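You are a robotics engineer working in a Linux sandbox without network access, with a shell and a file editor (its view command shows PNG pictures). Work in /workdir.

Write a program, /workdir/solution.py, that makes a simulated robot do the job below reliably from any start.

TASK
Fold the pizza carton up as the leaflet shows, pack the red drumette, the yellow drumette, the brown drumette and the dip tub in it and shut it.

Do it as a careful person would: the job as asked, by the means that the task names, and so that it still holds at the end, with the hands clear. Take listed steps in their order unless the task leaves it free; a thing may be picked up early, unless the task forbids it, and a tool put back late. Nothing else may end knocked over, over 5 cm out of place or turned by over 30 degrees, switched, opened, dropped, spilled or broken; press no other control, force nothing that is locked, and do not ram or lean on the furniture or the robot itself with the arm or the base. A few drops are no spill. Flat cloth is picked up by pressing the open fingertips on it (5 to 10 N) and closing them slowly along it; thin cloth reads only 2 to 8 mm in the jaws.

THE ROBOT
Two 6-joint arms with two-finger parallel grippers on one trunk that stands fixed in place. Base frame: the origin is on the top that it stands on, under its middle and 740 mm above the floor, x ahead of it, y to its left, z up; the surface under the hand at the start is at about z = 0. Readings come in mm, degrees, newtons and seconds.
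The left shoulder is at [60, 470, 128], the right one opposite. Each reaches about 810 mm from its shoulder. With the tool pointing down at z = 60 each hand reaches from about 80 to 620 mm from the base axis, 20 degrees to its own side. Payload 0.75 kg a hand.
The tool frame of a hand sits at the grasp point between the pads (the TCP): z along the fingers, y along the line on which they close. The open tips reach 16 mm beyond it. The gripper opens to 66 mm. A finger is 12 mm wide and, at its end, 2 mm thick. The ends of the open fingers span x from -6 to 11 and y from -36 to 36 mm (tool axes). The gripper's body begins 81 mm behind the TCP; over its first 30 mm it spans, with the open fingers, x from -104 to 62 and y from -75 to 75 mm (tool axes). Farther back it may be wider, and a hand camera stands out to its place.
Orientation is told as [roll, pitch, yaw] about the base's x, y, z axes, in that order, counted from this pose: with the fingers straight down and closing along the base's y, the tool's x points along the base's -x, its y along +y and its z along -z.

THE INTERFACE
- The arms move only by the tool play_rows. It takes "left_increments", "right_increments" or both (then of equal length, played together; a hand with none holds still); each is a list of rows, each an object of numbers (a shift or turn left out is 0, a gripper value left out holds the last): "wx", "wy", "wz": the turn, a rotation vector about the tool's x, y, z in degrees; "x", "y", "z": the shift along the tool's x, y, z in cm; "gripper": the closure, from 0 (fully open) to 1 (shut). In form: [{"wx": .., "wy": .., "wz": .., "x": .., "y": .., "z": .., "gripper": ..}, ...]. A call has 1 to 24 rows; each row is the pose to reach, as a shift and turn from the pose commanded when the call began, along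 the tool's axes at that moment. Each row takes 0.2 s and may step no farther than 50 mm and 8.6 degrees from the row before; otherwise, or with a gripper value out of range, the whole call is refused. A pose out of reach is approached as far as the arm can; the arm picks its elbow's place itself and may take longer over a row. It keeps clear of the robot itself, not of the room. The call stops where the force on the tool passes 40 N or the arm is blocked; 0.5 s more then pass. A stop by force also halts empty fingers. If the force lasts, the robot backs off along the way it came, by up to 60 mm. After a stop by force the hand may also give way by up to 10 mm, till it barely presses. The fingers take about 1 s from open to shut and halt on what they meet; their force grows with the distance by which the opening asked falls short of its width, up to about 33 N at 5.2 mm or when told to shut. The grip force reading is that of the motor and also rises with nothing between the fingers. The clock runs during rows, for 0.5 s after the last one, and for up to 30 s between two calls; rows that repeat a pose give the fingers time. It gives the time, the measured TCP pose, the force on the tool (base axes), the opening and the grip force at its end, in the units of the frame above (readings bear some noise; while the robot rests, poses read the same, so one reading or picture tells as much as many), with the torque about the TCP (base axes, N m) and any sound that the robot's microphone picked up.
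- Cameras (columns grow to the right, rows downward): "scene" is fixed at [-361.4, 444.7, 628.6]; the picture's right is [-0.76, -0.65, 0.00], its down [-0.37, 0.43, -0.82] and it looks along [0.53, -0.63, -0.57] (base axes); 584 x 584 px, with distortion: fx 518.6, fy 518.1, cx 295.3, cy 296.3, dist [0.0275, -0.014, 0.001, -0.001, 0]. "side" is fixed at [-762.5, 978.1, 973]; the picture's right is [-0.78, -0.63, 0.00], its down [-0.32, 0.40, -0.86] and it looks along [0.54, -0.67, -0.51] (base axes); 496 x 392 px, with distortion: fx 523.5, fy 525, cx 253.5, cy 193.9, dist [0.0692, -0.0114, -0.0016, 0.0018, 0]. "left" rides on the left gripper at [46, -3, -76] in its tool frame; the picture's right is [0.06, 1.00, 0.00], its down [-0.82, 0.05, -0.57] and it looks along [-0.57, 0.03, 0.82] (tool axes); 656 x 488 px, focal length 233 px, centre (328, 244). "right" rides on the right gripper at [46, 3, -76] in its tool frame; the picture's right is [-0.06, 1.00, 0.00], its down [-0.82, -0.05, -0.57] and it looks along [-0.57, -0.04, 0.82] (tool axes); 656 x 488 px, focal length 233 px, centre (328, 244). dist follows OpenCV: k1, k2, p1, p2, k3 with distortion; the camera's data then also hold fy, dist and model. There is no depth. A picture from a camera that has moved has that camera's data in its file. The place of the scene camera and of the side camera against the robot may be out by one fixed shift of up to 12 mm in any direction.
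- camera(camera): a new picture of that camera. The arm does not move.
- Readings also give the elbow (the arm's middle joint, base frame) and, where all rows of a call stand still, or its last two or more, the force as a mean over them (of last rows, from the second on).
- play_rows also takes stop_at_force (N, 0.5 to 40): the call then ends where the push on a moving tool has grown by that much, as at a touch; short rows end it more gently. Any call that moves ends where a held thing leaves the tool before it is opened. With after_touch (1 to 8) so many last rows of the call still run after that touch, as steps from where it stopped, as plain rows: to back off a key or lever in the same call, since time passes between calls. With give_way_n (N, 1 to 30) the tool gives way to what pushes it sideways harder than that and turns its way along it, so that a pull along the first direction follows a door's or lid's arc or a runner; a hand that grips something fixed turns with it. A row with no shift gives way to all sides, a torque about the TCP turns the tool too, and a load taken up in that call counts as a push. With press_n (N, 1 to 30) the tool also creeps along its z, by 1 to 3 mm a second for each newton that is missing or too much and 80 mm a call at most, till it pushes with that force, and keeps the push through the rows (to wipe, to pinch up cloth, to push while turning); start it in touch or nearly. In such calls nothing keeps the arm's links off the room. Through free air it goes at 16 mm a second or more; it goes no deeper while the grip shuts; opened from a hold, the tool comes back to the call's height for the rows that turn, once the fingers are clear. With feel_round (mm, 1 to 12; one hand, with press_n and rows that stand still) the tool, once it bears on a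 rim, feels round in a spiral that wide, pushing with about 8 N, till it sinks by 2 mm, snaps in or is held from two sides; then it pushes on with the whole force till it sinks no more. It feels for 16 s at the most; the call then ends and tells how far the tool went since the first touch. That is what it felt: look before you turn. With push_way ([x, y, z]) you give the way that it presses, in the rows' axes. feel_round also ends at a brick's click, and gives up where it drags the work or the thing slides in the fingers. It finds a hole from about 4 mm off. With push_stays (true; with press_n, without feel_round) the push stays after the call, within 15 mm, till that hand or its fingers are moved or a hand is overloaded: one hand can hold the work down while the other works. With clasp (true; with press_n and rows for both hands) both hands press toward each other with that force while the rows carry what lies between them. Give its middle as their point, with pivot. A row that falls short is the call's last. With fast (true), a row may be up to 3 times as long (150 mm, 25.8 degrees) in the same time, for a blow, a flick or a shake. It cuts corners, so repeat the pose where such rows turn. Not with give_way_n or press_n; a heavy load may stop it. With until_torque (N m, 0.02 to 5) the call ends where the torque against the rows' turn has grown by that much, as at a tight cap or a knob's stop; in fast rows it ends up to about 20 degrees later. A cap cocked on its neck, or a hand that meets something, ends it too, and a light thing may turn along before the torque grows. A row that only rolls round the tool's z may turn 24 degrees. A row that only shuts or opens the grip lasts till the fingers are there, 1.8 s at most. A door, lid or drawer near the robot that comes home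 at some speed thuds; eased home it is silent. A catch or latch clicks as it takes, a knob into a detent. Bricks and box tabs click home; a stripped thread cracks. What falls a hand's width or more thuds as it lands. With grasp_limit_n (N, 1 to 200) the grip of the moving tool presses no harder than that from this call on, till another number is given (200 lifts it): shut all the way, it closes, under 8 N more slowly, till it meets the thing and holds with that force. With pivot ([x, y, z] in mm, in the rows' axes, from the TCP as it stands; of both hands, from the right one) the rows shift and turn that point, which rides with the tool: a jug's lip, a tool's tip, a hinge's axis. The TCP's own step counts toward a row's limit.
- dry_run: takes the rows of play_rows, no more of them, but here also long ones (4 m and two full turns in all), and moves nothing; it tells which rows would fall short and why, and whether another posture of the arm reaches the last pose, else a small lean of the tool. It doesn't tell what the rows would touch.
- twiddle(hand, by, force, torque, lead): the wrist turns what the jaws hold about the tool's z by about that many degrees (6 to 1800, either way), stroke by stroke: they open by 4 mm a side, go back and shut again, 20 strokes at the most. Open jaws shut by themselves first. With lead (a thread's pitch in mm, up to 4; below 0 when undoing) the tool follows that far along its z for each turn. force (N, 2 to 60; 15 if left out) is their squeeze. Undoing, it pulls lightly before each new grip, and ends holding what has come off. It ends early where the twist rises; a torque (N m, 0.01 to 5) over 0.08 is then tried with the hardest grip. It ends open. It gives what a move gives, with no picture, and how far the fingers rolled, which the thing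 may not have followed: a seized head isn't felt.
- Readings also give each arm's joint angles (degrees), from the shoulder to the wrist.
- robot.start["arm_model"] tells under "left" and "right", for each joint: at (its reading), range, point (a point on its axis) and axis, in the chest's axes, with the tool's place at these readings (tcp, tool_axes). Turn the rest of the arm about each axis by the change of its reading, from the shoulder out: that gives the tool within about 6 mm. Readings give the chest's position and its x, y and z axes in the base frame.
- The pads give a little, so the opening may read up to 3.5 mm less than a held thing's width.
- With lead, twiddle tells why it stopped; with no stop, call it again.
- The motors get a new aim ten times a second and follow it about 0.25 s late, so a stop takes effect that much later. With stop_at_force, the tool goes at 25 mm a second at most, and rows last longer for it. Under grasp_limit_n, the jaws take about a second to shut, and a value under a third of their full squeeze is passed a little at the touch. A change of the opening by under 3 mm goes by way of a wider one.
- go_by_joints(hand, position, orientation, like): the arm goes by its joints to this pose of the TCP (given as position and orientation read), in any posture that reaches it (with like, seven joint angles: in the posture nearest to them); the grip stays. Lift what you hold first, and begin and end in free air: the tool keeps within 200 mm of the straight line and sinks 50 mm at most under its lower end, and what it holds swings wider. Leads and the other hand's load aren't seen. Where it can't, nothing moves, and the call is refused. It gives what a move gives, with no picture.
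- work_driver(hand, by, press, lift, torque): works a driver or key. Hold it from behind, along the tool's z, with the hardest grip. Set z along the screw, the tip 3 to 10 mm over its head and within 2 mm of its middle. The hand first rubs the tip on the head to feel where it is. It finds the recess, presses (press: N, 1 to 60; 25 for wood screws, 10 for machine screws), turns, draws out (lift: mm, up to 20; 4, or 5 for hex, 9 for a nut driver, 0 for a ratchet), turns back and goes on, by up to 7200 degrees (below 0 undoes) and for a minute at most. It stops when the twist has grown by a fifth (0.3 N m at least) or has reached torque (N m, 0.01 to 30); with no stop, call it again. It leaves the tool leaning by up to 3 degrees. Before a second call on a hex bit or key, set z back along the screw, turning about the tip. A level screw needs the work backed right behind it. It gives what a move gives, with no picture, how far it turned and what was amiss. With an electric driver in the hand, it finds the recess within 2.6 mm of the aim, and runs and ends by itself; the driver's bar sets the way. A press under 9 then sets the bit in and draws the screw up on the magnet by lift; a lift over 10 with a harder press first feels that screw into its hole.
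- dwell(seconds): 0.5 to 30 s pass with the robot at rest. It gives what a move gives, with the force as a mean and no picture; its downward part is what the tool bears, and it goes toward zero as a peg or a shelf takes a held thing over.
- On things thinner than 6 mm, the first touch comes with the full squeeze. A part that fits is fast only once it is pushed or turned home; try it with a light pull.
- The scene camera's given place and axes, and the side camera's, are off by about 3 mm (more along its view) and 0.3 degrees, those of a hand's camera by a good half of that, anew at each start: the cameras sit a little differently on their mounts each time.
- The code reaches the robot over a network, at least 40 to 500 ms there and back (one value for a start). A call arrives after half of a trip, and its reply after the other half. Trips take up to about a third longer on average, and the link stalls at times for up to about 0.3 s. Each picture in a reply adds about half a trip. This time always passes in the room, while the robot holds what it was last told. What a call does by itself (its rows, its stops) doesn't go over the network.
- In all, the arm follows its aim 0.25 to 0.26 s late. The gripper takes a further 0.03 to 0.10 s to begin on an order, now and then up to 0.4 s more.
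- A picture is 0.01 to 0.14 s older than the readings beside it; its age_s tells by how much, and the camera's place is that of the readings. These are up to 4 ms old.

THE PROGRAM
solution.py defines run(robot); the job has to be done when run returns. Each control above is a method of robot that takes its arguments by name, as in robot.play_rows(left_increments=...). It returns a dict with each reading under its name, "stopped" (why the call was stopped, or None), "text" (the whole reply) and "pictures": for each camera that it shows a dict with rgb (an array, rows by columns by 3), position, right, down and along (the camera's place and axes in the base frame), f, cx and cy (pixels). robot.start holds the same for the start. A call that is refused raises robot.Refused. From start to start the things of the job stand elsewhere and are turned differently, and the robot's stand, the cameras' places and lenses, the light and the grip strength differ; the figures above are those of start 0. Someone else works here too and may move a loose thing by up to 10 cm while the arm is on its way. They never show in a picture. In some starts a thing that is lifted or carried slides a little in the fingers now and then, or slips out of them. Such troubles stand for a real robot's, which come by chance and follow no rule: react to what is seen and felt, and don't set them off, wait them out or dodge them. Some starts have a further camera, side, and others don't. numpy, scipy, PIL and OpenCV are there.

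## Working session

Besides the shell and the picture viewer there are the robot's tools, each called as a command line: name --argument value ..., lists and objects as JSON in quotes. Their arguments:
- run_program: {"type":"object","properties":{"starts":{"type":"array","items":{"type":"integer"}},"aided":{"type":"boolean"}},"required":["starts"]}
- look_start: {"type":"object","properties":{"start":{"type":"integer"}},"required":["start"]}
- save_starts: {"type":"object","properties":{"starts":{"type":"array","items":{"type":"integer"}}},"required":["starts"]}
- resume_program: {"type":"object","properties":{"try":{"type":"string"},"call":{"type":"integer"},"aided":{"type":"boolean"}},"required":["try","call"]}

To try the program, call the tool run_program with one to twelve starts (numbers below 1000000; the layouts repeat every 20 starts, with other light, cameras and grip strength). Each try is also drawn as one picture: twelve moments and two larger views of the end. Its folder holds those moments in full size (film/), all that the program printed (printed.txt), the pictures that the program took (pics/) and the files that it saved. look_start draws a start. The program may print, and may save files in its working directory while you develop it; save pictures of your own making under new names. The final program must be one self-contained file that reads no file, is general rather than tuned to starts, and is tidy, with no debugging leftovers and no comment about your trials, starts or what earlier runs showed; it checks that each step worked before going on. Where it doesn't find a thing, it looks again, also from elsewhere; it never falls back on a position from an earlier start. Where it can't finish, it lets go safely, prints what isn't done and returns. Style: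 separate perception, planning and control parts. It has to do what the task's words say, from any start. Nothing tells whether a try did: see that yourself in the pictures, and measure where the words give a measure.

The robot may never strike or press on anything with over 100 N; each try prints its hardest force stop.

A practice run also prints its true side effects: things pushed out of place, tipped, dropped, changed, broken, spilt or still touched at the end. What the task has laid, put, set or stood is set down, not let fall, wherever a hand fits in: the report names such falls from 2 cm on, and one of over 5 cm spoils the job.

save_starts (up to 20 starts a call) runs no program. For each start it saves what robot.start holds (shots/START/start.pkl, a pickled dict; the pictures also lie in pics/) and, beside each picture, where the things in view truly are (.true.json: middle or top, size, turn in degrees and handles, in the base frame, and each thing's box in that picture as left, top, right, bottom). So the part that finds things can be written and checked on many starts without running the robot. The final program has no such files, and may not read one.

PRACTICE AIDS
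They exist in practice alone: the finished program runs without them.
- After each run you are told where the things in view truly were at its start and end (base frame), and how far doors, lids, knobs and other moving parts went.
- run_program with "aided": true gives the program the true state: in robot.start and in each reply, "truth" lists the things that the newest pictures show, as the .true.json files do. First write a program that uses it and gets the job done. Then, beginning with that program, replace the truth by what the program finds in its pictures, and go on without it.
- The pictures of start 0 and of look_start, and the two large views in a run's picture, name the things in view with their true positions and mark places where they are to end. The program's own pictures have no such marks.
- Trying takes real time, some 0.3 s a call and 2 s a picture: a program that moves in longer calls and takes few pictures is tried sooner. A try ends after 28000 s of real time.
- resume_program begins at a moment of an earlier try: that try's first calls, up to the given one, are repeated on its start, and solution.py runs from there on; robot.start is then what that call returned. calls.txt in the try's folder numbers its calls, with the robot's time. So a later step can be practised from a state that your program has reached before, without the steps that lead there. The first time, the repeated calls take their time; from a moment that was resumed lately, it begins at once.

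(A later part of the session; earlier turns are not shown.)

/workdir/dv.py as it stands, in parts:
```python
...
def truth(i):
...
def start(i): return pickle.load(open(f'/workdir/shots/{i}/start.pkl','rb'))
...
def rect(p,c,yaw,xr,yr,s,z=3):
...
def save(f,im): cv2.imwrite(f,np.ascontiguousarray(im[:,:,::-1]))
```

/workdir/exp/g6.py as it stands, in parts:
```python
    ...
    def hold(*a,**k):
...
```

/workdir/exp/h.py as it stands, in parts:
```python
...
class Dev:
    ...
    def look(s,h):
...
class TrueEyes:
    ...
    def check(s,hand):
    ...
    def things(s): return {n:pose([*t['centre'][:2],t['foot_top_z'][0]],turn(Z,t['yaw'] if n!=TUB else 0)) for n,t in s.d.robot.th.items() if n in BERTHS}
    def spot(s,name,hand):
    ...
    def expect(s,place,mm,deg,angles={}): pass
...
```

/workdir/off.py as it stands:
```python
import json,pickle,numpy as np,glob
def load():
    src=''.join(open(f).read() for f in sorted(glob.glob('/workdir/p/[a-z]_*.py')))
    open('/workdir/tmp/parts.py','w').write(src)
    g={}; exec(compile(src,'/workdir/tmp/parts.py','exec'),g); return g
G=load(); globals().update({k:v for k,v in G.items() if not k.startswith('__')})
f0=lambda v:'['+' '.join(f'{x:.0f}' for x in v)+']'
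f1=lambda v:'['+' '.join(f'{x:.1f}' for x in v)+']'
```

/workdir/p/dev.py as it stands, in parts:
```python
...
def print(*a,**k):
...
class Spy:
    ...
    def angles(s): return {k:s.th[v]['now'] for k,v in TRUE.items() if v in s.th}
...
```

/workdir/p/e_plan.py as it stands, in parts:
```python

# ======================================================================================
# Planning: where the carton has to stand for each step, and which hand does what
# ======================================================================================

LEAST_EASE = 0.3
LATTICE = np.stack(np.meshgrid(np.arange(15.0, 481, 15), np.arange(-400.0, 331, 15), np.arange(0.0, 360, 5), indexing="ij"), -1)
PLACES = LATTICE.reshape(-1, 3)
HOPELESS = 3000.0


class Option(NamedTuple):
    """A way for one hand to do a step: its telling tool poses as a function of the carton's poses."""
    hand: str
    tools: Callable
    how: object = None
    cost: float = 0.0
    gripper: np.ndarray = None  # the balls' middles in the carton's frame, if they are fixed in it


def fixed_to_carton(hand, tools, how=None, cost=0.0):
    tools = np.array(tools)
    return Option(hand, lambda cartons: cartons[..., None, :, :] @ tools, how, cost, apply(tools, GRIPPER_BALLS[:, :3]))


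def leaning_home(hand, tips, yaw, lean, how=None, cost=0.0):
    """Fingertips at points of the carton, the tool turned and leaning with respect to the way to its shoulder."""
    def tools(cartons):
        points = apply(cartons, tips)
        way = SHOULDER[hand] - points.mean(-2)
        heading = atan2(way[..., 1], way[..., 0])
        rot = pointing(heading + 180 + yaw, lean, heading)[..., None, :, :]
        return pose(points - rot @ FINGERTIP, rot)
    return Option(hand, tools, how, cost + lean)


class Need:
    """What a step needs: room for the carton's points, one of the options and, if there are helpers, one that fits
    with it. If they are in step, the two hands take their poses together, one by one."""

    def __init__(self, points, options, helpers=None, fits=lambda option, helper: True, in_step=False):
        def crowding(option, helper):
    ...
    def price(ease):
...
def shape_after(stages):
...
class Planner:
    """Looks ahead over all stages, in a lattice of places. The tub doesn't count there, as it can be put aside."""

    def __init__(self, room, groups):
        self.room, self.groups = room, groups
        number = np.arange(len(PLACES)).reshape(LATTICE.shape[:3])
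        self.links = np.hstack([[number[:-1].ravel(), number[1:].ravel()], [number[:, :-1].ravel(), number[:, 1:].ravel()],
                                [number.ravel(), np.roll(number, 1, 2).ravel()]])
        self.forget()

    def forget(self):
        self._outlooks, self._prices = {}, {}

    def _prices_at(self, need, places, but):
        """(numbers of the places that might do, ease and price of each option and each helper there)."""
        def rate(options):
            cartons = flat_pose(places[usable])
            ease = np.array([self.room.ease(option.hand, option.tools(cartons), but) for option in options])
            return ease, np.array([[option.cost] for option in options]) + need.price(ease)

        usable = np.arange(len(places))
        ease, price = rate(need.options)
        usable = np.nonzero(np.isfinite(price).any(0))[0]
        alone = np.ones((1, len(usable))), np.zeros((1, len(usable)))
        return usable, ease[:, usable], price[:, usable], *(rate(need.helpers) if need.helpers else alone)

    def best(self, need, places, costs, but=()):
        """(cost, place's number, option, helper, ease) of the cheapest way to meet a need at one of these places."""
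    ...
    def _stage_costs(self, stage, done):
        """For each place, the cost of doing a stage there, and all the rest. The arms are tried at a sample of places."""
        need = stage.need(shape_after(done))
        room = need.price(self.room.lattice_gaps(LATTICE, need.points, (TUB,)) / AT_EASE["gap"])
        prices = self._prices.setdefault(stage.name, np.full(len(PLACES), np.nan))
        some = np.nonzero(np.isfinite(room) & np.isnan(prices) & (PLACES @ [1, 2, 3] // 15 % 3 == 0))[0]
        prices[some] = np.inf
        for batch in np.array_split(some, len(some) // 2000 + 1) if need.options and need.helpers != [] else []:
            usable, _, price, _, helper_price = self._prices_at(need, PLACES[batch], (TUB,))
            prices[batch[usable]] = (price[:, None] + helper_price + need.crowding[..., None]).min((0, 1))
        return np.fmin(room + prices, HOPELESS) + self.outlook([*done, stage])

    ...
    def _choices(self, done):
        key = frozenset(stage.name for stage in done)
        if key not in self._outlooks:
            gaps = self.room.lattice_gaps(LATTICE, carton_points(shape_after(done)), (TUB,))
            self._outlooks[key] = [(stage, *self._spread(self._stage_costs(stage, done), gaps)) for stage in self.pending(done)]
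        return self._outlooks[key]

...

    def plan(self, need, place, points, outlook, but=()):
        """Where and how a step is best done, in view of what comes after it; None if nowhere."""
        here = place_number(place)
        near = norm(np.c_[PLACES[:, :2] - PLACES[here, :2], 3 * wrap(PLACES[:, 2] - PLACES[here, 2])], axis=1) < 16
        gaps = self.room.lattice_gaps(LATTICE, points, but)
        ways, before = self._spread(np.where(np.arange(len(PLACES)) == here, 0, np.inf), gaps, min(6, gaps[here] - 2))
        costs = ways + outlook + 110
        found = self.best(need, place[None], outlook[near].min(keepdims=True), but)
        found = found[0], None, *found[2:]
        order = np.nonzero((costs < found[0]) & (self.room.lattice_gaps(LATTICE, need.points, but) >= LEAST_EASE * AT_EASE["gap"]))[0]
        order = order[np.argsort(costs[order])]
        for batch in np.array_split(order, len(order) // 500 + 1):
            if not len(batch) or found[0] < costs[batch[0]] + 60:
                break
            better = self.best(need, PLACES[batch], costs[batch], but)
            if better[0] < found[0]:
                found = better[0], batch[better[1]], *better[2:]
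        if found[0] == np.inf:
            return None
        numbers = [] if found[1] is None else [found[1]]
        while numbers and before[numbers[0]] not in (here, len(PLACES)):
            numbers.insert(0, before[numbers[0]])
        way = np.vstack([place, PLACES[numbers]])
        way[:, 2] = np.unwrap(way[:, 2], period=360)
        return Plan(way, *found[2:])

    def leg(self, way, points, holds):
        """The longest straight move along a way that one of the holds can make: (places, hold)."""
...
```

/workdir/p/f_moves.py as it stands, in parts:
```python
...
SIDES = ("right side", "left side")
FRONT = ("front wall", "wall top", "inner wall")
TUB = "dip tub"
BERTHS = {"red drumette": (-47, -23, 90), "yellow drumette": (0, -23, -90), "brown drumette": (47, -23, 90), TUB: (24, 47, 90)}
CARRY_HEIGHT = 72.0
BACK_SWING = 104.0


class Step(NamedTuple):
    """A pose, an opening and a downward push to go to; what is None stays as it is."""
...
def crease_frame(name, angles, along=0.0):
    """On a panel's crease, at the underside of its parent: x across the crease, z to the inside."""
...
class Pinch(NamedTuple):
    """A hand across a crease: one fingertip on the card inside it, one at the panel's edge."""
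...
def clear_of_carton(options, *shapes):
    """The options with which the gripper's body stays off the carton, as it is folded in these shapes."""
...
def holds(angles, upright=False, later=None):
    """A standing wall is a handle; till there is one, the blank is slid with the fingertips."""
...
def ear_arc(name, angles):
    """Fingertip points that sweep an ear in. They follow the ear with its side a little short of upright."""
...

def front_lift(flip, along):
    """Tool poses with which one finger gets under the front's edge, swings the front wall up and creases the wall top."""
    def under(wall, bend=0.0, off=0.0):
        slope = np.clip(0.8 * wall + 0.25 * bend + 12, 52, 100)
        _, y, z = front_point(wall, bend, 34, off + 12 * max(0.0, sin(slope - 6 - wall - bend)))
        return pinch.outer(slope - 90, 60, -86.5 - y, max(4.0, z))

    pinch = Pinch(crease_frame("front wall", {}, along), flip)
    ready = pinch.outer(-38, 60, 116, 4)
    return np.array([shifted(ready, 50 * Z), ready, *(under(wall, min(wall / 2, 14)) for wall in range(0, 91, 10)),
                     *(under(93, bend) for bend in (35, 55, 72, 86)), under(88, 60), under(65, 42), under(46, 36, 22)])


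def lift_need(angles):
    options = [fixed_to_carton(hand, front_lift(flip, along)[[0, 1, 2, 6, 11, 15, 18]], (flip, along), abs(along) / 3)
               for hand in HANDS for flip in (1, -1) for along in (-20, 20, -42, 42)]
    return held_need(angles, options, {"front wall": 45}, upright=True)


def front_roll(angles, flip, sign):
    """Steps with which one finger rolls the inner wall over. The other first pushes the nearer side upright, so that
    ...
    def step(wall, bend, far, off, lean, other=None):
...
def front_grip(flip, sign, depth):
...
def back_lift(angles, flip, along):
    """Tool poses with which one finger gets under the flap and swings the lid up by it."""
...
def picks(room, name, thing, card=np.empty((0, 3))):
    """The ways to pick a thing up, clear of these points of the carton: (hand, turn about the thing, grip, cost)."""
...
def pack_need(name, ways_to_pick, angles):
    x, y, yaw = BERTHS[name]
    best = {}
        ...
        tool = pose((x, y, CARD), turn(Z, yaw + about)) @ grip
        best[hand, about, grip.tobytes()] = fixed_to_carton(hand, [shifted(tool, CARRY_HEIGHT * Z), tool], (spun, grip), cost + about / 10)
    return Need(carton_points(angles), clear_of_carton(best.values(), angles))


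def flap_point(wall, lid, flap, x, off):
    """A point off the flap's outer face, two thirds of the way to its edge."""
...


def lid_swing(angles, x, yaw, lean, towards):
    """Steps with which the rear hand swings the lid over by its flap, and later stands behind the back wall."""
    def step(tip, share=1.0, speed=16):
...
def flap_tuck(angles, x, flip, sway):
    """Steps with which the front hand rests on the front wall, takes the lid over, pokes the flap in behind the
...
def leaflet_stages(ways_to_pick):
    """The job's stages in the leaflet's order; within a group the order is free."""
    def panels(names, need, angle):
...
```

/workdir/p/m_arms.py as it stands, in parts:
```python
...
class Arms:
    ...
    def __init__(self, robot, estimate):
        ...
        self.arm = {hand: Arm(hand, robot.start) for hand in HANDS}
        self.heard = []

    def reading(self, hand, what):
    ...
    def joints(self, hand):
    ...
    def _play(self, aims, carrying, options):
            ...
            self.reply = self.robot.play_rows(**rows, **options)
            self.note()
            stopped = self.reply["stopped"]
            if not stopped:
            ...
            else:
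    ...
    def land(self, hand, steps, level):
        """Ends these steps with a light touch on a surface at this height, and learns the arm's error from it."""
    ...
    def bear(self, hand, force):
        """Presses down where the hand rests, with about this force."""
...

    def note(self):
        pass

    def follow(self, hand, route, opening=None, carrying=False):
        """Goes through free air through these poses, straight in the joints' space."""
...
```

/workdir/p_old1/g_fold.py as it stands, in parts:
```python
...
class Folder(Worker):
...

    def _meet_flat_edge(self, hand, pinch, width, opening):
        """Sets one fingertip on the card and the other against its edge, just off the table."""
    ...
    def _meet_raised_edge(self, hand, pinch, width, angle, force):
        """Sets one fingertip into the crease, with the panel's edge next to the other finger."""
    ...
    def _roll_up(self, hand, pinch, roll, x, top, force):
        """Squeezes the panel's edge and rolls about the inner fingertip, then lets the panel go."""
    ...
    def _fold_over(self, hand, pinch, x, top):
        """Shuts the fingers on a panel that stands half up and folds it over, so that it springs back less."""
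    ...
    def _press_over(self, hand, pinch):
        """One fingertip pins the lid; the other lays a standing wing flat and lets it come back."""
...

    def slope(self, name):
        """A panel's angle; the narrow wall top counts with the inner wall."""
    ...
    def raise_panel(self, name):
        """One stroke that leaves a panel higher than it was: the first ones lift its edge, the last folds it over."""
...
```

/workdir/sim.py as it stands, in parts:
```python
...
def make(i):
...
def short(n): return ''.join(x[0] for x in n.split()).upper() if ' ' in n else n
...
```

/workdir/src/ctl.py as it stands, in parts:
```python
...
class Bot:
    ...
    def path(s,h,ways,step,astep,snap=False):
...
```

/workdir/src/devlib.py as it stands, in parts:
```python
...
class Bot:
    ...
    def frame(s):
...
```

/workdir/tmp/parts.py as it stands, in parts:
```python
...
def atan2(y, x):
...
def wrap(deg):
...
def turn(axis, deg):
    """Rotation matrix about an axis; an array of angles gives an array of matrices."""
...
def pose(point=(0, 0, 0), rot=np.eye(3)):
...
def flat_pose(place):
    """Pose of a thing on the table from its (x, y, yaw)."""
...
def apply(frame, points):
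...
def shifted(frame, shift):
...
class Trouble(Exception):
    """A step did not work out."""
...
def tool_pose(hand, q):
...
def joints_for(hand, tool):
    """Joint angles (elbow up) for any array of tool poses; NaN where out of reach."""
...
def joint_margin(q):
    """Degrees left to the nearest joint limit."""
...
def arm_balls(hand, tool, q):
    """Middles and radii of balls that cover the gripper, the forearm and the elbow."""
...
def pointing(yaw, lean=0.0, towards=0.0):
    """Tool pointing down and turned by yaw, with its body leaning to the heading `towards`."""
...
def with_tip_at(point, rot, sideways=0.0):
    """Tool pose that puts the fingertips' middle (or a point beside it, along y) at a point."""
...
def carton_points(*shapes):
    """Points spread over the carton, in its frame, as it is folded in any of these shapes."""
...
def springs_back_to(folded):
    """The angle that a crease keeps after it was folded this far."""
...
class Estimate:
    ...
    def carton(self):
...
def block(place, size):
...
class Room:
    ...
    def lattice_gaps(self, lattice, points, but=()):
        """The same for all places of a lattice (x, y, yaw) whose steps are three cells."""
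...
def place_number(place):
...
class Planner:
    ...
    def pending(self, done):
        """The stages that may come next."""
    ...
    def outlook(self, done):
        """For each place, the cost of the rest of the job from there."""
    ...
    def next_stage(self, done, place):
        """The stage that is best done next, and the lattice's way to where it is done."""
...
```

```bash
cd /workdir && python3 - <<'EOF'
s=open('p/f_moves.py').read()
s=s.replace('def front_lift(flip, along):','def front_lift(flip, along, steepest):').replace("0.25 * bend + 12, 52, 100)","0.25 * bend + 12, 52, steepest)")
s=s.replace('''front_lift(flip, along)[[0, 1, 2, 6, 11, 15, 18]], (flip, along), abs(along) / 3)
               for hand in HANDS for flip in (1, -1) for along in (-20, 20, -42, 42)]''','''front_lift(*how)[[0, 1, 2, 6, 11, 15, 18]], how, abs(how[1]) / 3)
               for hand in HANDS for how in itertools.product((1, -1), (0, -42, 42), (58, 90))]''')
open('p/f_moves.py','w').write(s)
EOF
cat > tmp/t3.py <<'EOF'
import sys; sys.path.insert(0,'.')
from sim import *
for i in map(int,sys.argv[1:]):
    o=[]
    for dish in(1,0):
        P,place=make(i)
        if not dish: P.room.set('dish')
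        done=[]; t=f'{P.outlook([])[place_number(place)]:.0f}'; last=place
        while P.pending(done):
            st,way=P.next_stage(done,place); place=way[-1]; done.append(st); c=P._prices[st.name][place_number(place)]
            if not c<1e3: t+=' **'+short(st.name)
            elif norm((place-last)*[1,1,3])>70: t+=' '+short(st.name)+f0(place); last=place
        o.append(t)
    print(i,' || '.join(o),flush=True)
EOF
export OMP_NUM_THREADS=1 OPENBLAS_NUM_THREADS=1; (timeout 570 python3 tmp/t3.py 0 5 6 7 8 9 11 > tmp/s0.txt 2>&1 & timeout 570 python3 tmp/t3.py 12 13 14 15 18 19 > tmp/s1.txt 2>&1; wait); cat tmp/s0.txt tmp/s1.txt
```

```text
0 398 RS[180 -190 175] FW[180 -145 145] LW[255 -100 165] || 331 RS[195 -130 175] IW[240 5 175] BW[240 -70 180]
5 476 LS[150 -175 145] RBE[225 -160 140] LW[225 -100 160] flap[270 -130 180] || 317 LS[195 -130 145] RS[225 -55 145] RW[255 -70 175]
6 10207 RS[45 -220 30] LS[30 -55 75] FW[60 -25 105] IW[120 -40 80] LBE[195 5 100] **LW **RW flap[405 65 110] **BW || 499 RS[180 80 115] IW[255 80 90] RW[255 80 60] flap[255 80 0]
7 353 RS[165 -205 175] RFE[255 -205 175] IW[270 -115 170] || 299 RS[165 -205 175] RFE[225 -145 175] RW[270 -70 170]
8 9813 RS[75 -235 135] LS[75 -205 100] IW[180 -175 120] LW[195 -130 175] **RW **flap **BW lid[180 -160 200] || 458 RS[105 -235 155] RFE[180 -160 155] LFE[210 -40 140]
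12 370 RS[180 -190 160] IW[240 -175 145] RW[255 -70 160] || 331 RS[195 -130 160] IW[270 -100 145] flap[270 -70 170]
13 714 LS[90 -205 185] RS[90 155 140] IW[120 185 65] RBE[120 170 30] LBE[120 170 0] RW[120 185 305] BW[135 110 335] || 425 LS[105 -235 185] RS[165 -145 165] FW[195 -85 130] RD[255 -40 140]
14 539 LS[90 -190 205] RFE[165 -190 210] FW[135 -190 175] IW[135 -160 215] || 313 RS[240 -100 185]
15 828 RS[75 35 90] IW[60 5 115] RBE[210 20 100] LW[210 35 150] BW[225 -10 130] || 466 LS[120 80 180] RS[240 80 140] IW[240 80 35] flap[255 80 0]
18 893 LS[45 -190 175] RS[75 35 90] IW[135 -10 85] RBE[225 -10 85] LW[315 -25 95] flap[285 20 60] lid[195 -40 25] || 526 RS[210 155 235] LS[210 155 280] LW[210 95 305]
```

```bash
cd /workdir && grep -h -i "click" runs/06[5-7]*/log.txt | head -3; python3 - <<'EOF'
import dv,numpy as np
ims=[]
for i,c in((3,'left'),(8,'scene'),(6,'left'),(0,'left')):
    s=dv.start(i); t=dv.truth(i)['oblong dish']; ims.append(dv.rect(s['pictures'][c],t['centre'],t['yaw'],(-80,80),(-115,115),1.8,z=6))
dv.save('tmp/b.png',np.hstack(ims))
EOF
```

```text
  ! 251 {'heard': 'click, click', 'T': 'heard: click, click'}
```

View /workdir/tmp/b.png

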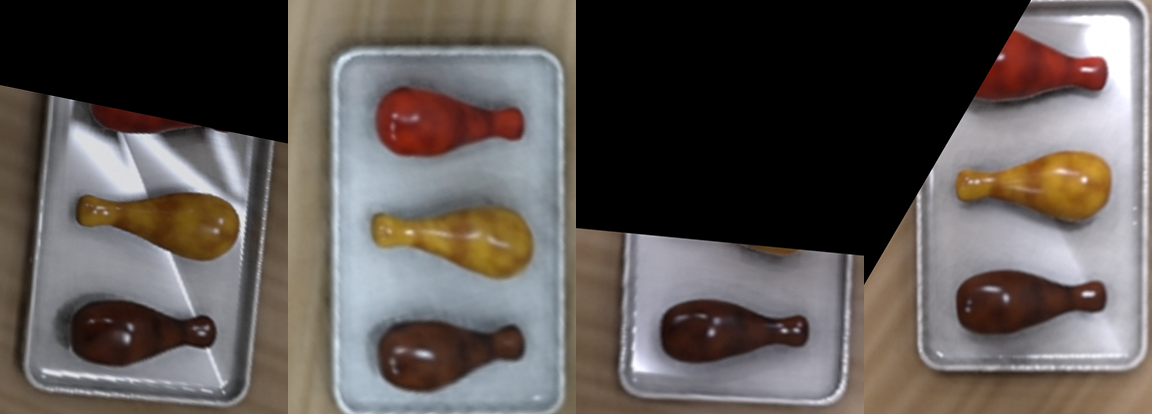

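```bash
cd /workdir && python3 - <<'EOF'
s=open('p/e_plan.py').read()
s=s.replace('''    """Looks ahead over all stages, in a lattice of places. The tub doesn't count there, as it can be put aside."""

    def __init__(self, room, groups):
        self.room, self.groups = room, groups
''','''    """Looks ahead over all stages, in a lattice of places. Things that can be put aside don't count there: the tub,
    and the dish as long as the carton is being folded, if that is asked for."""

    def __init__(self, room, groups, without_dish=False):
        self.room, self.groups, self.without_dish = room, groups, without_dish
''')
s=s.replace('''    def _prices_at(''','''    def _absent(self, done):
        return (TUB, "dish") if self.without_dish and not shape_after(done)["back wall"] else (TUB,)

    def _prices_at(''')
s=s.replace('''        need = stage.need(shape_after(done))
        room = need.price(self.room.lattice_gaps(LATTICE, need.points, (TUB,)) / AT_EASE["gap"])''','''        need, absent = stage.need(shape_after(done)), self._absent(done)
        room = need.price(self.room.lattice_gaps(LATTICE, need.points, absent) / AT_EASE["gap"])''')
s=s.replace("PLACES[batch], (TUB,))","PLACES[batch], absent)").replace("carton_points(shape_after(done)), (TUB,))","carton_points(shape_after(done)), self._absent(done))")
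s=s.replace('''    def plan(self''','''    def cost(self, done, place):
        return self.outlook(done)[place_number(place)]

    def swept(self, done, place, count=99):
        """Points (x, y) over which the carton is expected to pass in the next stages."""
        done, points = list(done), [apply(flat_pose(place), carton_points(shape_after(done)))]
        while self.pending(done) and len(points) <= count:
            stage, way = self.next_stage(done, place)
            points.append(apply(flat_pose(way[::-1][::2]), carton_points(shape_after(done))).reshape(-1, 3))
            done, place = [*done, stage], way[-1]
        return np.vstack(points)[:, :2]

    def plan(self''')
open('p/e_plan.py','w').write(s)
s=open('p/f_moves.py').read()
s=s.replace('''    return Need(carton_points(angles), clear_of_carton(best.values(), angles))''','''    points = carton_points(angles)
    elbow_room = points[np.abs(points[:, 1]) < 90] * [1.2, 1.2, 1]
    return Need(np.vstack([points, elbow_room]), clear_of_carton(best.values(), angles))''')
s=s.replace('''def flap_point(''','''def tub_move(room, tub, card, swept):
    """(hand, tool pose at the tub, tool pose where it is put): takes the tub far from where the carton will pass."""
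    spots = np.array(list(itertools.product(range(0, 561, 25), range(-550, 601, 25), [0])), float)
    free = np.minimum(cKDTree(swept).query(spots[:, :2])[0], 1.5 * room.gap(spots + 20 * Z, (TUB,)))
    costs = 0.05 * norm(spots - tub[:3, 3], axis=1) - np.minimum(free, 130)
    spots, costs = spots[free > 50], costs[free > 50]
    found, seen = (np.inf,), set()
    for hand, spun, grip, cost in picks(room, TUB, tub, card):
        if (hand, grip.tobytes()) not in seen and len(spots):
            seen.add((hand, grip.tobytes()))
            for about in range(0, 360, 30):
                tools = pose(spots, turn(Z, about)) @ grip
                ease = room.ease(hand, np.stack([pose(CARRY_HEIGHT * Z) @ tools, tools], 1), (TUB,))
                prices = costs + (cost + Need.price(ease)) / 4
                if prices.min() < found[0]:
                    found = prices.min(), (hand, spun, grip), tools[prices.argmin()]
    return found[1:]


def dish_drags(room, dish, shifts):
    """For each shift of the dish: (cost, hand, fingertips' pose in its frame), with the tips between the drumettes."""
    found = [(np.inf, None, None)] * len(shifts)
    for hand, y, yaw, lean in itertools.product(HANDS, (-31, 31), (90, -90), (0, -20, 20)):
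        above, down = (with_tip_at((0, y, DISH_FLOOR + z), pointing(yaw, lean)) for z in (75, 0))
        tools = pose(shifts[:, None] * np.array([0, 0, 0.5, 1, 1])[:, None]) @ dish @ np.array([above, down, down, down, above])
        costs = abs(lean) + Need.price(room.ease(hand, tools, ("dish",)))
        found = [min(old, (cost, hand, down), key=lambda drag: drag[0]) for old, cost in zip(found, costs)]
    return found


def dish_points():
    return np.array(list(itertools.product(np.linspace(-62, 62, 6), np.linspace(-100, 100, 9), [12])))


def dish_shift(room, dish, card, swept):
    """The shift that takes the dish, in a straight line, far from where the carton will pass."""
    shifts = np.array(list(itertools.product(range(-200, 401, 25), range(-100, 501, 25), [0])), float)
    passed = apply(dish, dish_points()) + shifts[:, None, None] * np.linspace(0.1, 1, 10)[:, None, None]
    gaps = np.minimum(room.gap(passed, ("dish",)), cKDTree(card[:, :2]).query(passed[..., :2])[0]).min((1, 2))
    able = (gaps > 12) & (passed[:, -1, :, 0].min(1) > TABLE_EDGE + 20)
    free = cKDTree(swept).query(passed[able, -1, :, :2])[0].min(1)
    costs = 0.05 * norm(shifts[able], axis=1) - np.minimum(free, 110) + [drag[0] / 4 for drag in dish_drags(room, dish, shifts[able])]
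    return shifts[able][costs.argmin()] if np.isfinite(costs).any() else None


def flap_point(''').replace('''BACK_SWING = 104.0''','''BACK_SWING = 104.0
DISH_FLOOR = 4.0''').replace('''(hand, tool pose at the tub, tool pose where it is put): takes''','''(way to pick it, tool pose where it is put): takes''')
open('p/f_moves.py','w').write(s)
s=open('p/m_arms.py').read()
s=s.replace('''            self.note()
''','''            self.clicks += (self.reply.get("heard") or "").count("click")
''').replace("        self.heard = []\n","        self.clicks = 0\n").replace('''    def note(self):
        pass

''','')
open('p/m_arms.py','w').write(s)

old=open('p_old1/g_fold.py').read()
strokes=old[old.index('    def _meet_flat_edge('):old.index('    def slope(')]
open('p/n_skills.py','w').write('''

# ======================================================================================
# Control: getting about, and moving the carton
# ======================================================================================

PARKING = {"left": pose((210, 330, 270), pointing(-40)), "right": pose((230, -620, 330), pointing(-40))}


class Worker:
    """The two arms and the eyes in their room."""

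    def __init__(self, arms, eyes, planner):
        self.arms, self.eyes, self.planner, self.room, self.estimate = arms, eyes, planner, planner.room, arms.estimate
        self.angles = self.estimate.angles
        self.parked = dict.fromkeys(HANDS, False)

    def move(self, hand, steps, **options):
        self.arms.move({hand: steps}, **options)

    def placed(self, steps):
        """Steps in the carton's frame, as steps in the room."""
        return [step._replace(pose=self.estimate.carton @ step.pose) for step in steps]

    def card(self):
        return apply(self.estimate.carton, carton_points(self.angles))

    def reach(self, hand, tool, opening=None, carrying=False):
        """Takes a hand through free air to a pose."""
        other, card = OTHER[hand], self.card()
        middles, radii = arm_balls(other, self.arms.goal(other), self.arms.arm[other].q)
        balls = np.vstack([middles, card]), np.r_[radii + 10, np.full(len(card), 4.0)]
        goal = joints_for(hand, tool)
        if joint_margin(goal) < 1:
            raise Trouble(f"the {hand} hand can't reach")
        route = self.room.route(hand, joints_for(hand, self.arms.goal(hand)), goal, balls)
        self.parked[hand] = False
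        self.arms.follow(hand, [tool_pose(hand, q) for q in route], opening, carrying)

    def park(self, hand):
        if not self.parked[hand]:
            self.reach(hand, PARKING[hand])
            self.parked[hand] = True

    def rise(self, hand, height=70.0, opening=None):
        """Goes up; where the arm is too short for that, also along the tool's axis or towards the shoulder."""
        tool = self.arms.goal(hand)
        home = (SHOULDER[hand] - tool[:3, 3]) * [1, 1, 0]
        ways = [Z, -tool[:3, 2], Z + 0.5 * home / norm(home), 0.5 * Z + home / norm(home)]
        goals = [shifted(tool, height * way) for way in ways]
        goal = next((goal for goal in goals if joint_margin(self.estimate.joints(hand, goal)) > 2), tool)
        self.move(hand, [Step(push=0), Step(goal, opening)])

    def free_hands(self):
        for hand in HANDS:
            if apply(self.arms.goal(hand), FINGERTIP)[2] < 70:
                wider = min(FULL_OPENING, max(self.arms.reading(hand, "opening") + 12, 26))
                self.move(hand, [Step(opening=wider, push=0), Step(), Step(self.arms.goal(hand) @ pose(-25 * Z), speed=8)])
                self.rise(hand, 55)

    def rest_on(self, hand, down, force, spread=12, level=CARD):
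        """Puts the fingertips down and presses."""
        self.arms.arm[hand].bearing = 0
        self.arms.land(hand, [Step(shifted(down, 40 * Z), spread), Step(shifted(down, 9 * Z)), Step(down, speed=3)], level)
        self.move(hand, [Step(down, push=0.6 * force)])
        self.arms.bear(hand, force)

    def approach(self, option, opening):
        """Goes to an option's first pose and has a close look. Tells the option's poses as they are then."""
        self.reach(option.hand, option.tools(self.estimate.carton)[0], opening)
        self.eyes.check(option.hand)
        return option.tools(self.estimate.carton)

    def take_hold(self, hold):
        """Grips a standing wall."""
        above, down, *_ = self.approach(hold, 34)
        self.move(hold.hand, [Step(above), Step(down, speed=12), Step(opening=0), Step()], grasp_limit_n=200)

    def let_go(self, hand):
        tool = self.arms.goal(hand)
        self.move(hand, [Step(opening=26, push=0), Step(tool @ pose(-52 * Z), speed=15)])

    def slide(self, places, hold):
        """Moves the carton over the table, through these places."""
        hand = hold.hand
        self.park(OTHER[hand])
        if hold.how == "rest":
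            self.rest_on(hand, self.approach(hold, 50)[1], 12, 50)
        else:
            self.take_hold(hold)
        amiss = self.estimate.place - places[0]
        amiss[2] = wrap(amiss[2])
        tools = hold.tools(flat_pose(places + np.linspace(amiss, 0, len(places))))[1:, 1]
        self.move(hand, [Step(tool, speed=14, spin=4) for tool in tools] + [Step()])
        if hold.how == "rest":
            self.rise(hand)
        else:
            self.let_go(hand)
        self.eyes.expect(places[-1], 6, 5 if hold.how == "rest" else 3)
        self.eyes.check(hand)

    def prepare(self, need_at, outlook):
        """Brings the carton to where a step can be done, and tells how."""
        for moves in range(10):
            points = carton_points(self.angles)
            plan = self.planner.plan(need_at(self.angles), self.estimate.place, points, outlook * (moves < 4))
            if plan is None:
                raise Trouble("there is no room for it")
            if len(plan.way) == 1:
                self.park(OTHER[plan.option.hand] if plan.helper is None else plan.option.hand)
                return plan
            self.slide(*self.planner.leg(plan.way, points, holds(self.angles)))
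        raise Trouble("the carton doesn't come to where it is needed")


# ======================================================================================
# Control: folding
# ======================================================================================


class Folder(Worker):
    """Folds the carton's panels."""

'''+strokes+'''    def raise_panel(self, name, plan):
        """One stroke that leaves a panel higher than it was: the first ones lift its edge, the last folds it over."""
        hand, (flip, along), width = plan.option.hand, plan.option.how, PANEL_WIDTH[name]
        self.approach(plan.option, 66 if self.angles[name] > 60 else min(66, width + 18))
        pinch, angle = Pinch(self.estimate.carton @ crease_frame(name, self.angles, along), flip), self.angles[name]
        if angle > 60:
            self._press_over(hand, pinch)
            folded, drift = 165, 2
        elif angle < 4:
            self._roll_up(hand, pinch, *self._meet_flat_edge(hand, pinch, width, width + 6), 23, 26)
            folded, drift = 29, 20
        elif angle < 32 or name == "flap":
            force = 24 if angle < 15 else 18
            self._roll_up(hand, pinch, *self._meet_raised_edge(hand, pinch, width, angle, force), 45, force)
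            folded, drift = angle + 51, 12
        else:
            self._fold_over(hand, pinch, self._meet_raised_edge(hand, pinch, width, angle, 14)[1], 143)
            folded, drift = 135, 3
        self.eyes.expect(self.estimate.place - drift * pinch.frame[:3, 0], 8, 2, {name: springs_back_to(folded)})
        self.eyes.check(hand)

    def _hold(self, hold):
        self.take_hold(hold)
        self.move(hold.hand, [Step(hold.tools(self.estimate.carton)[-1], push=7, speed=5, spin=3)])

    def fold_ear(self, name, plan):
        """One hand holds the carton while the other sweeps the ear round, well past square."""
        hand = plan.option.hand
        self._hold(plan.helper)
        self.approach(plan.option, 0)
        tools = leaning_home(hand, ear_arc(name, self.angles), *plan.option.how).tools(self.estimate.carton)
        self.move(hand, [Step(tool, speed=14) for tool in tools])
        self.let_go(OTHER[hand])
        self.eyes.expect(self.estimate.place, 3, 2, {name: 88 if "back" in name else 72})
        self.eyes.check(hand)

    def lift_front(self, _, plan):
        """One hand holds the carton and tips it for a moment, so that the other gets a finger under the front."""
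        hand, holder = plan.option.hand, plan.helper.hand
        self._hold(plan.helper)
        self.eyes.expect(self.estimate.place, 2, 1, {plan.helper.how: 88})
        self.approach(plan.option, 60)
        above, ready, under, *arc = self.estimate.carton @ front_lift(*plan.option.how)
        held = self.arms.goal(holder)
        self.arms.move({hand: [Step(above), Step(ready, speed=10)], holder: [Step(shifted(held, 28 * Z), push=0, speed=8)]})
        self.move(hand, [Step(under, speed=7), Step()])
        self.move(holder, [Step(shifted(held, 14 * Z), speed=8), Step(opening=10), Step(held, speed=8), Step(opening=0), Step(push=12)])
        self.move(hand, [Step(tool, speed=10) for tool in arc])
        self.rise(hand, 50)
        self.let_go(holder)
        self.eyes.expect(self.estimate.place, 6, 3, {"front wall": 46, "wall top": 33, plan.helper.how: 72})
        self.eyes.check(hand)

    def roll_front(self, _, plan):
        """One hand holds a side upright; the other rolls the inner wall over the ears and squeezes it home."""
        hand, how = plan.option.hand, plan.option.how
        self._hold(plan.helper)
        self.eyes.expect(self.estimate.place, 2, 1, {plan.helper.how: 88})
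        self.approach(plan.option, 63)
        steps = self.placed(front_roll(self.angles, *how))
        self.arms.arm[hand].bearing = how[0]
        self.move(hand, steps[:7] + [Step()])
        self.move(hand, [step._replace(push=6) for step in steps[7:13]])
        self.move(hand, [step._replace(push=6, speed=4) for step in steps[13:]])
        self.move(hand, [Step(self.estimate.carton @ front_grip(*how, 8), 8, 0, speed=3), Step(opening=0), Step(), Step()],
                  grasp_limit_n=200)
        self.let_go(hand)
        self.let_go(OTHER[hand])
        self.eyes.expect(self.estimate.place, 4, 2, dict.fromkeys((*FRONT, *SIDES, "left front ear", "right front ear"), 90))
        self.eyes.check(hand)

    def press_front(self, _, plan):
        """Presses on the wall top till the tabs click home."""
        hand = plan.option.hand
        above, down = self.approach(plan.option, 0)
        self.arms.arm[hand].bearing = 0
        self.move(hand, [Step(above), Step(shifted(down, 7 * Z)), Step(down, push=8, speed=3), Step()])
        self.arms.bear(hand, 29)
        self.rise(hand, 45)
        self.eyes.expect(self.estimate.place, 2, 1)
        self.eyes.check(hand)

    def raise_back(self, _, plan):
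        """One hand pins the bottom while the other swings the back wall up, and the lid a little farther."""
        hand = plan.option.hand
        self.rest_on(OTHER[hand], self.approach(plan.helper, 12)[1], 11)
        self.approach(plan.option, 56)
        self.move(hand, [Step(tool, speed=16) for tool in self.estimate.carton @ back_lift(self.angles, *plan.option.how)])
        self.rise(hand, 50)
        self.let_go(OTHER[hand])
        self.eyes.expect(self.estimate.place, 6, 3, {"back wall": 30})
        self.eyes.check(hand)


# ======================================================================================
# Control: carrying things, and shutting the lid
# ======================================================================================


class Packer(Folder):
    """Moves the loose things and shuts the carton."""

    def pick(self, name, hand, spun, grip):
        def tool():
            return self.eyes.things[name] @ pose(rot=turn(Z, spun)) @ grip

        self.reach(hand, shifted(tool(), CARRY_HEIGHT * Z), 66 if name == TUB else 54)
        self.eyes.spot(name, hand)
        self.move(hand, [Step(shifted(tool(), 40 * Z), speed=15), Step(tool(), speed=9), Step(opening=0), Step(), Step()],
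                  grasp_limit_n=24)
        if self.arms.reading(hand, "opening") < 20:
            raise Trouble(f"the {name} isn't in the fingers")
        self.eyes.taken(name)
        self.move(hand, [Step(shifted(tool(), CARRY_HEIGHT * Z), speed=14)], carrying=True)

    def put(self, name, hand, tool):
        wider = min(FULL_OPENING, self.arms.reading(hand, "opening") + 8)
        self.move(hand, [Step(shifted(tool, CARRY_HEIGHT * Z), speed=12), Step(shifted(tool, 10 * Z), speed=12),
                         Step(shifted(tool, -Z), speed=4), Step()], carrying=True)
        self.move(hand, [Step(opening=wider), Step(), Step(shifted(tool, CARRY_HEIGHT * Z), speed=12)])
        self.eyes.spot(name, hand)

    def pack(self, name, plan):
        hand = plan.option.hand
        self.pick(name, hand, *plan.option.how)
        self.reach(hand, plan.option.tools(self.estimate.carton)[0], carrying=True)
        self.eyes.check(hand)
        self.put(name, hand, plan.option.tools(self.estimate.carton)[1])

    def put_tub_aside(self, swept):
        found = tub_move(self.room, self.eyes.things[TUB], self.card(), swept)
        if found:
            (hand, spun, grip), tool = found
            self.park(OTHER[hand])
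            self.pick(TUB, hand, spun, grip)
            self.reach(hand, shifted(tool, CARRY_HEIGHT * Z), carrying=True)
            self.put(TUB, hand, tool)

    def drag_dish(self, goal):
        """Slides the dish to a point, with the fingertips on its floor."""
        def dish():
            return self.eyes.things["dish"]

        _, hand, tips = dish_drags(self.room, dish(), (goal - dish()[:3, 3])[None])[0]
        if hand is None:
            raise Trouble("no hand can move the dish")
        self.park(OTHER[hand])
        self.reach(hand, shifted(dish() @ tips, 75 * Z), 40)
        self.eyes.spot("dish", hand)
        self.rest_on(hand, dish() @ tips, 12, 40, DISH_FLOOR)
        self.move(hand, [Step(shifted(dish() @ tips, goal - dish()[:3, 3]), speed=12), Step()])
        self.rise(hand)
        self.eyes.spot("dish", hand)

    def shut(self, _, plan):
        """The rear hand swings the lid over and backs the carton while the front hand tucks the flap in."""
        rear, front = plan.option.hand, plan.helper.hand
        swing, back = lid_swing(self.angles, *plan.option.how)
        rest, take, tuck, press = flap_tuck(self.angles, *plan.helper.how)
        self.approach(plan.helper, 3)
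        self.arms.arm[front].bearing = -plan.helper.how[1]
        self.arms.land(front, self.placed(rest), 51.0)
        self.arms.bear(front, 16)
        self.reach(rear, self.placed(swing)[0].pose, 0)
        self.move(rear, self.placed(swing)[1:])
        self.move(front, [Step(push=0)] + self.placed(take)[:3])
        self.eyes.expect(self.estimate.place, 3, 1, {"back wall": 88, "lid": 60})
        self.eyes.check(front)
        self.move(front, self.placed(take)[3:])
        self.move(rear, self.placed(back))
        self.move(front, self.placed(tuck))
        self.move(front, self.placed(press) + [Step(push=6), Step()])
        self.rise(front)
        self.move(rear, self.placed(back)[-2:-4:-1])
        self.eyes.expect(self.estimate.place, 4, 2, {"back wall": 88, "lid": 90, "flap": 88})
        self.eyes.check(front)
''')
open('p/o_job.py','w').write('''

# ======================================================================================
# The job
# ======================================================================================


class Job(Packer):
    """Takes the stages in turn, each till it is seen to be done."""

    def __init__(self, arms, eyes, room):
        super().__init__(arms, eyes, Planner(room, leaflet_stages(self.ways_to_pick)))
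        self.done, self.dish_home = [], None

    def ways_to_pick(self, name):
        thing = self.eyes.things[name]
        return picks(self.room, name, thing, self.card()) or picks(self.room, name, thing)

    def is_packed(self, name):
        x, y, z = apply(inv(self.estimate.carton), self.eyes.things[name][:3, 3])
        return abs(x) < 70 and abs(y) < 62 and z < 20

    def method(self, name):
        """(skill, test of its success, most tries) for a stage."""
        def reaches(angle, panel=name):
            return lambda: self.angles[panel] > angle

        if name in BERTHS:
            return self.pack, lambda: self.is_packed(name), 4
        if name.endswith("ear"):
            return self.fold_ear, reaches(82 if "back" in name else 58), 4
        return {"side": (self.raise_panel, reaches(57), 9), "wing": (self.raise_panel, reaches(86), 11),
                "flap": (self.raise_panel, reaches(37), 8), "front wall": (self.lift_front, reaches(25), 4),
                "inner wall": (self.roll_front, reaches(75), 4), "tabs": (self.press_front, lambda: self.arms.clicks > 1, 3),
                "back wall": (self.raise_back, reaches(15), 4), "lid": (self.shut, reaches(83), 4),
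                }[name if "wall" in name else name.split()[-1]]

    def persist(self, what, action, is_done, tries):
        """Repeats an action till it is seen to have worked."""
        for _ in range(tries):
            if is_done():
                return
            try:
                action()
            except Trouble as trouble:
                print(f"{what}: {trouble}")
                self.free_hands()
                self.eyes.expect(self.estimate.place, 20, 8)
                self.eyes.check("right")
        if not is_done():
            raise Trouble(f"{what}: no success in {tries} tries")

    def keep_tub_clear(self):
        def clear():
            near = self.planner.swept(self.done, self.estimate.place, 3)
            return norm(near - self.eyes.things[TUB][:2, 3], axis=1).min() > 52

        if not clear() and not self.is_packed(TUB):
            self.persist("putting the tub aside", lambda: self.put_tub_aside(self.planner.swept(self.done, self.estimate.place)), clear, 2)

    def move_dish(self, goal):
        self.persist("moving the dish", lambda: self.drag_dish(goal), lambda: norm(self.eyes.things["dish"][:3, 3] - goal) < 20, 4)

    def make_room(self):
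        """Where the dish leaves too little room for the folding, it is slid aside for that time."""
        place, dish = self.estimate.place, self.eyes.things["dish"]
        if self.planner.cost([], place) > 650:
            roomier = Planner(self.room, self.planner.groups, without_dish=True)
            if roomier.cost([], place) < self.planner.cost([], place) - 250:
                self.planner = roomier
                self.keep_tub_clear()
                shift = dish_shift(self.room, dish, self.card(), roomier.swept([], place))
                if shift is not None:
                    self.dish_home = dish[:3, 3].copy()
                    self.move_dish(self.dish_home + shift)
                self.planner = Planner(self.room, self.planner.groups)

    def return_dish(self):
        """Takes the carton off the dish's way home, and slides the dish there."""
        dish = self.eyes.things["dish"]
        yaw = atan2(dish[1, 0], dish[0, 0])
        self.room.set("way home", *(block([*point[:2], yaw], (150, 225, 60)) for point in np.linspace(dish[:3, 3], self.dish_home, 8)))
        self.room.set("way home")
        self.move_dish(self.dish_home)
        self.dish_home = None
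        self.planner.forget()

    def run(self):
        while self.planner.pending(self.done):
            if self.angles["back wall"] < 15:
                self.keep_tub_clear()
            stage, _ = self.planner.next_stage(self.done, self.estimate.place)
            skill, is_done, tries = self.method(stage.name)
            outlook = self.planner.outlook([*self.done, stage])
            self.persist(stage.name, lambda: skill(stage.name, self.prepare(stage.need, outlook)), is_done, tries)
            self.done.append(stage)
''')
EOF
```

```text
(no output)
```

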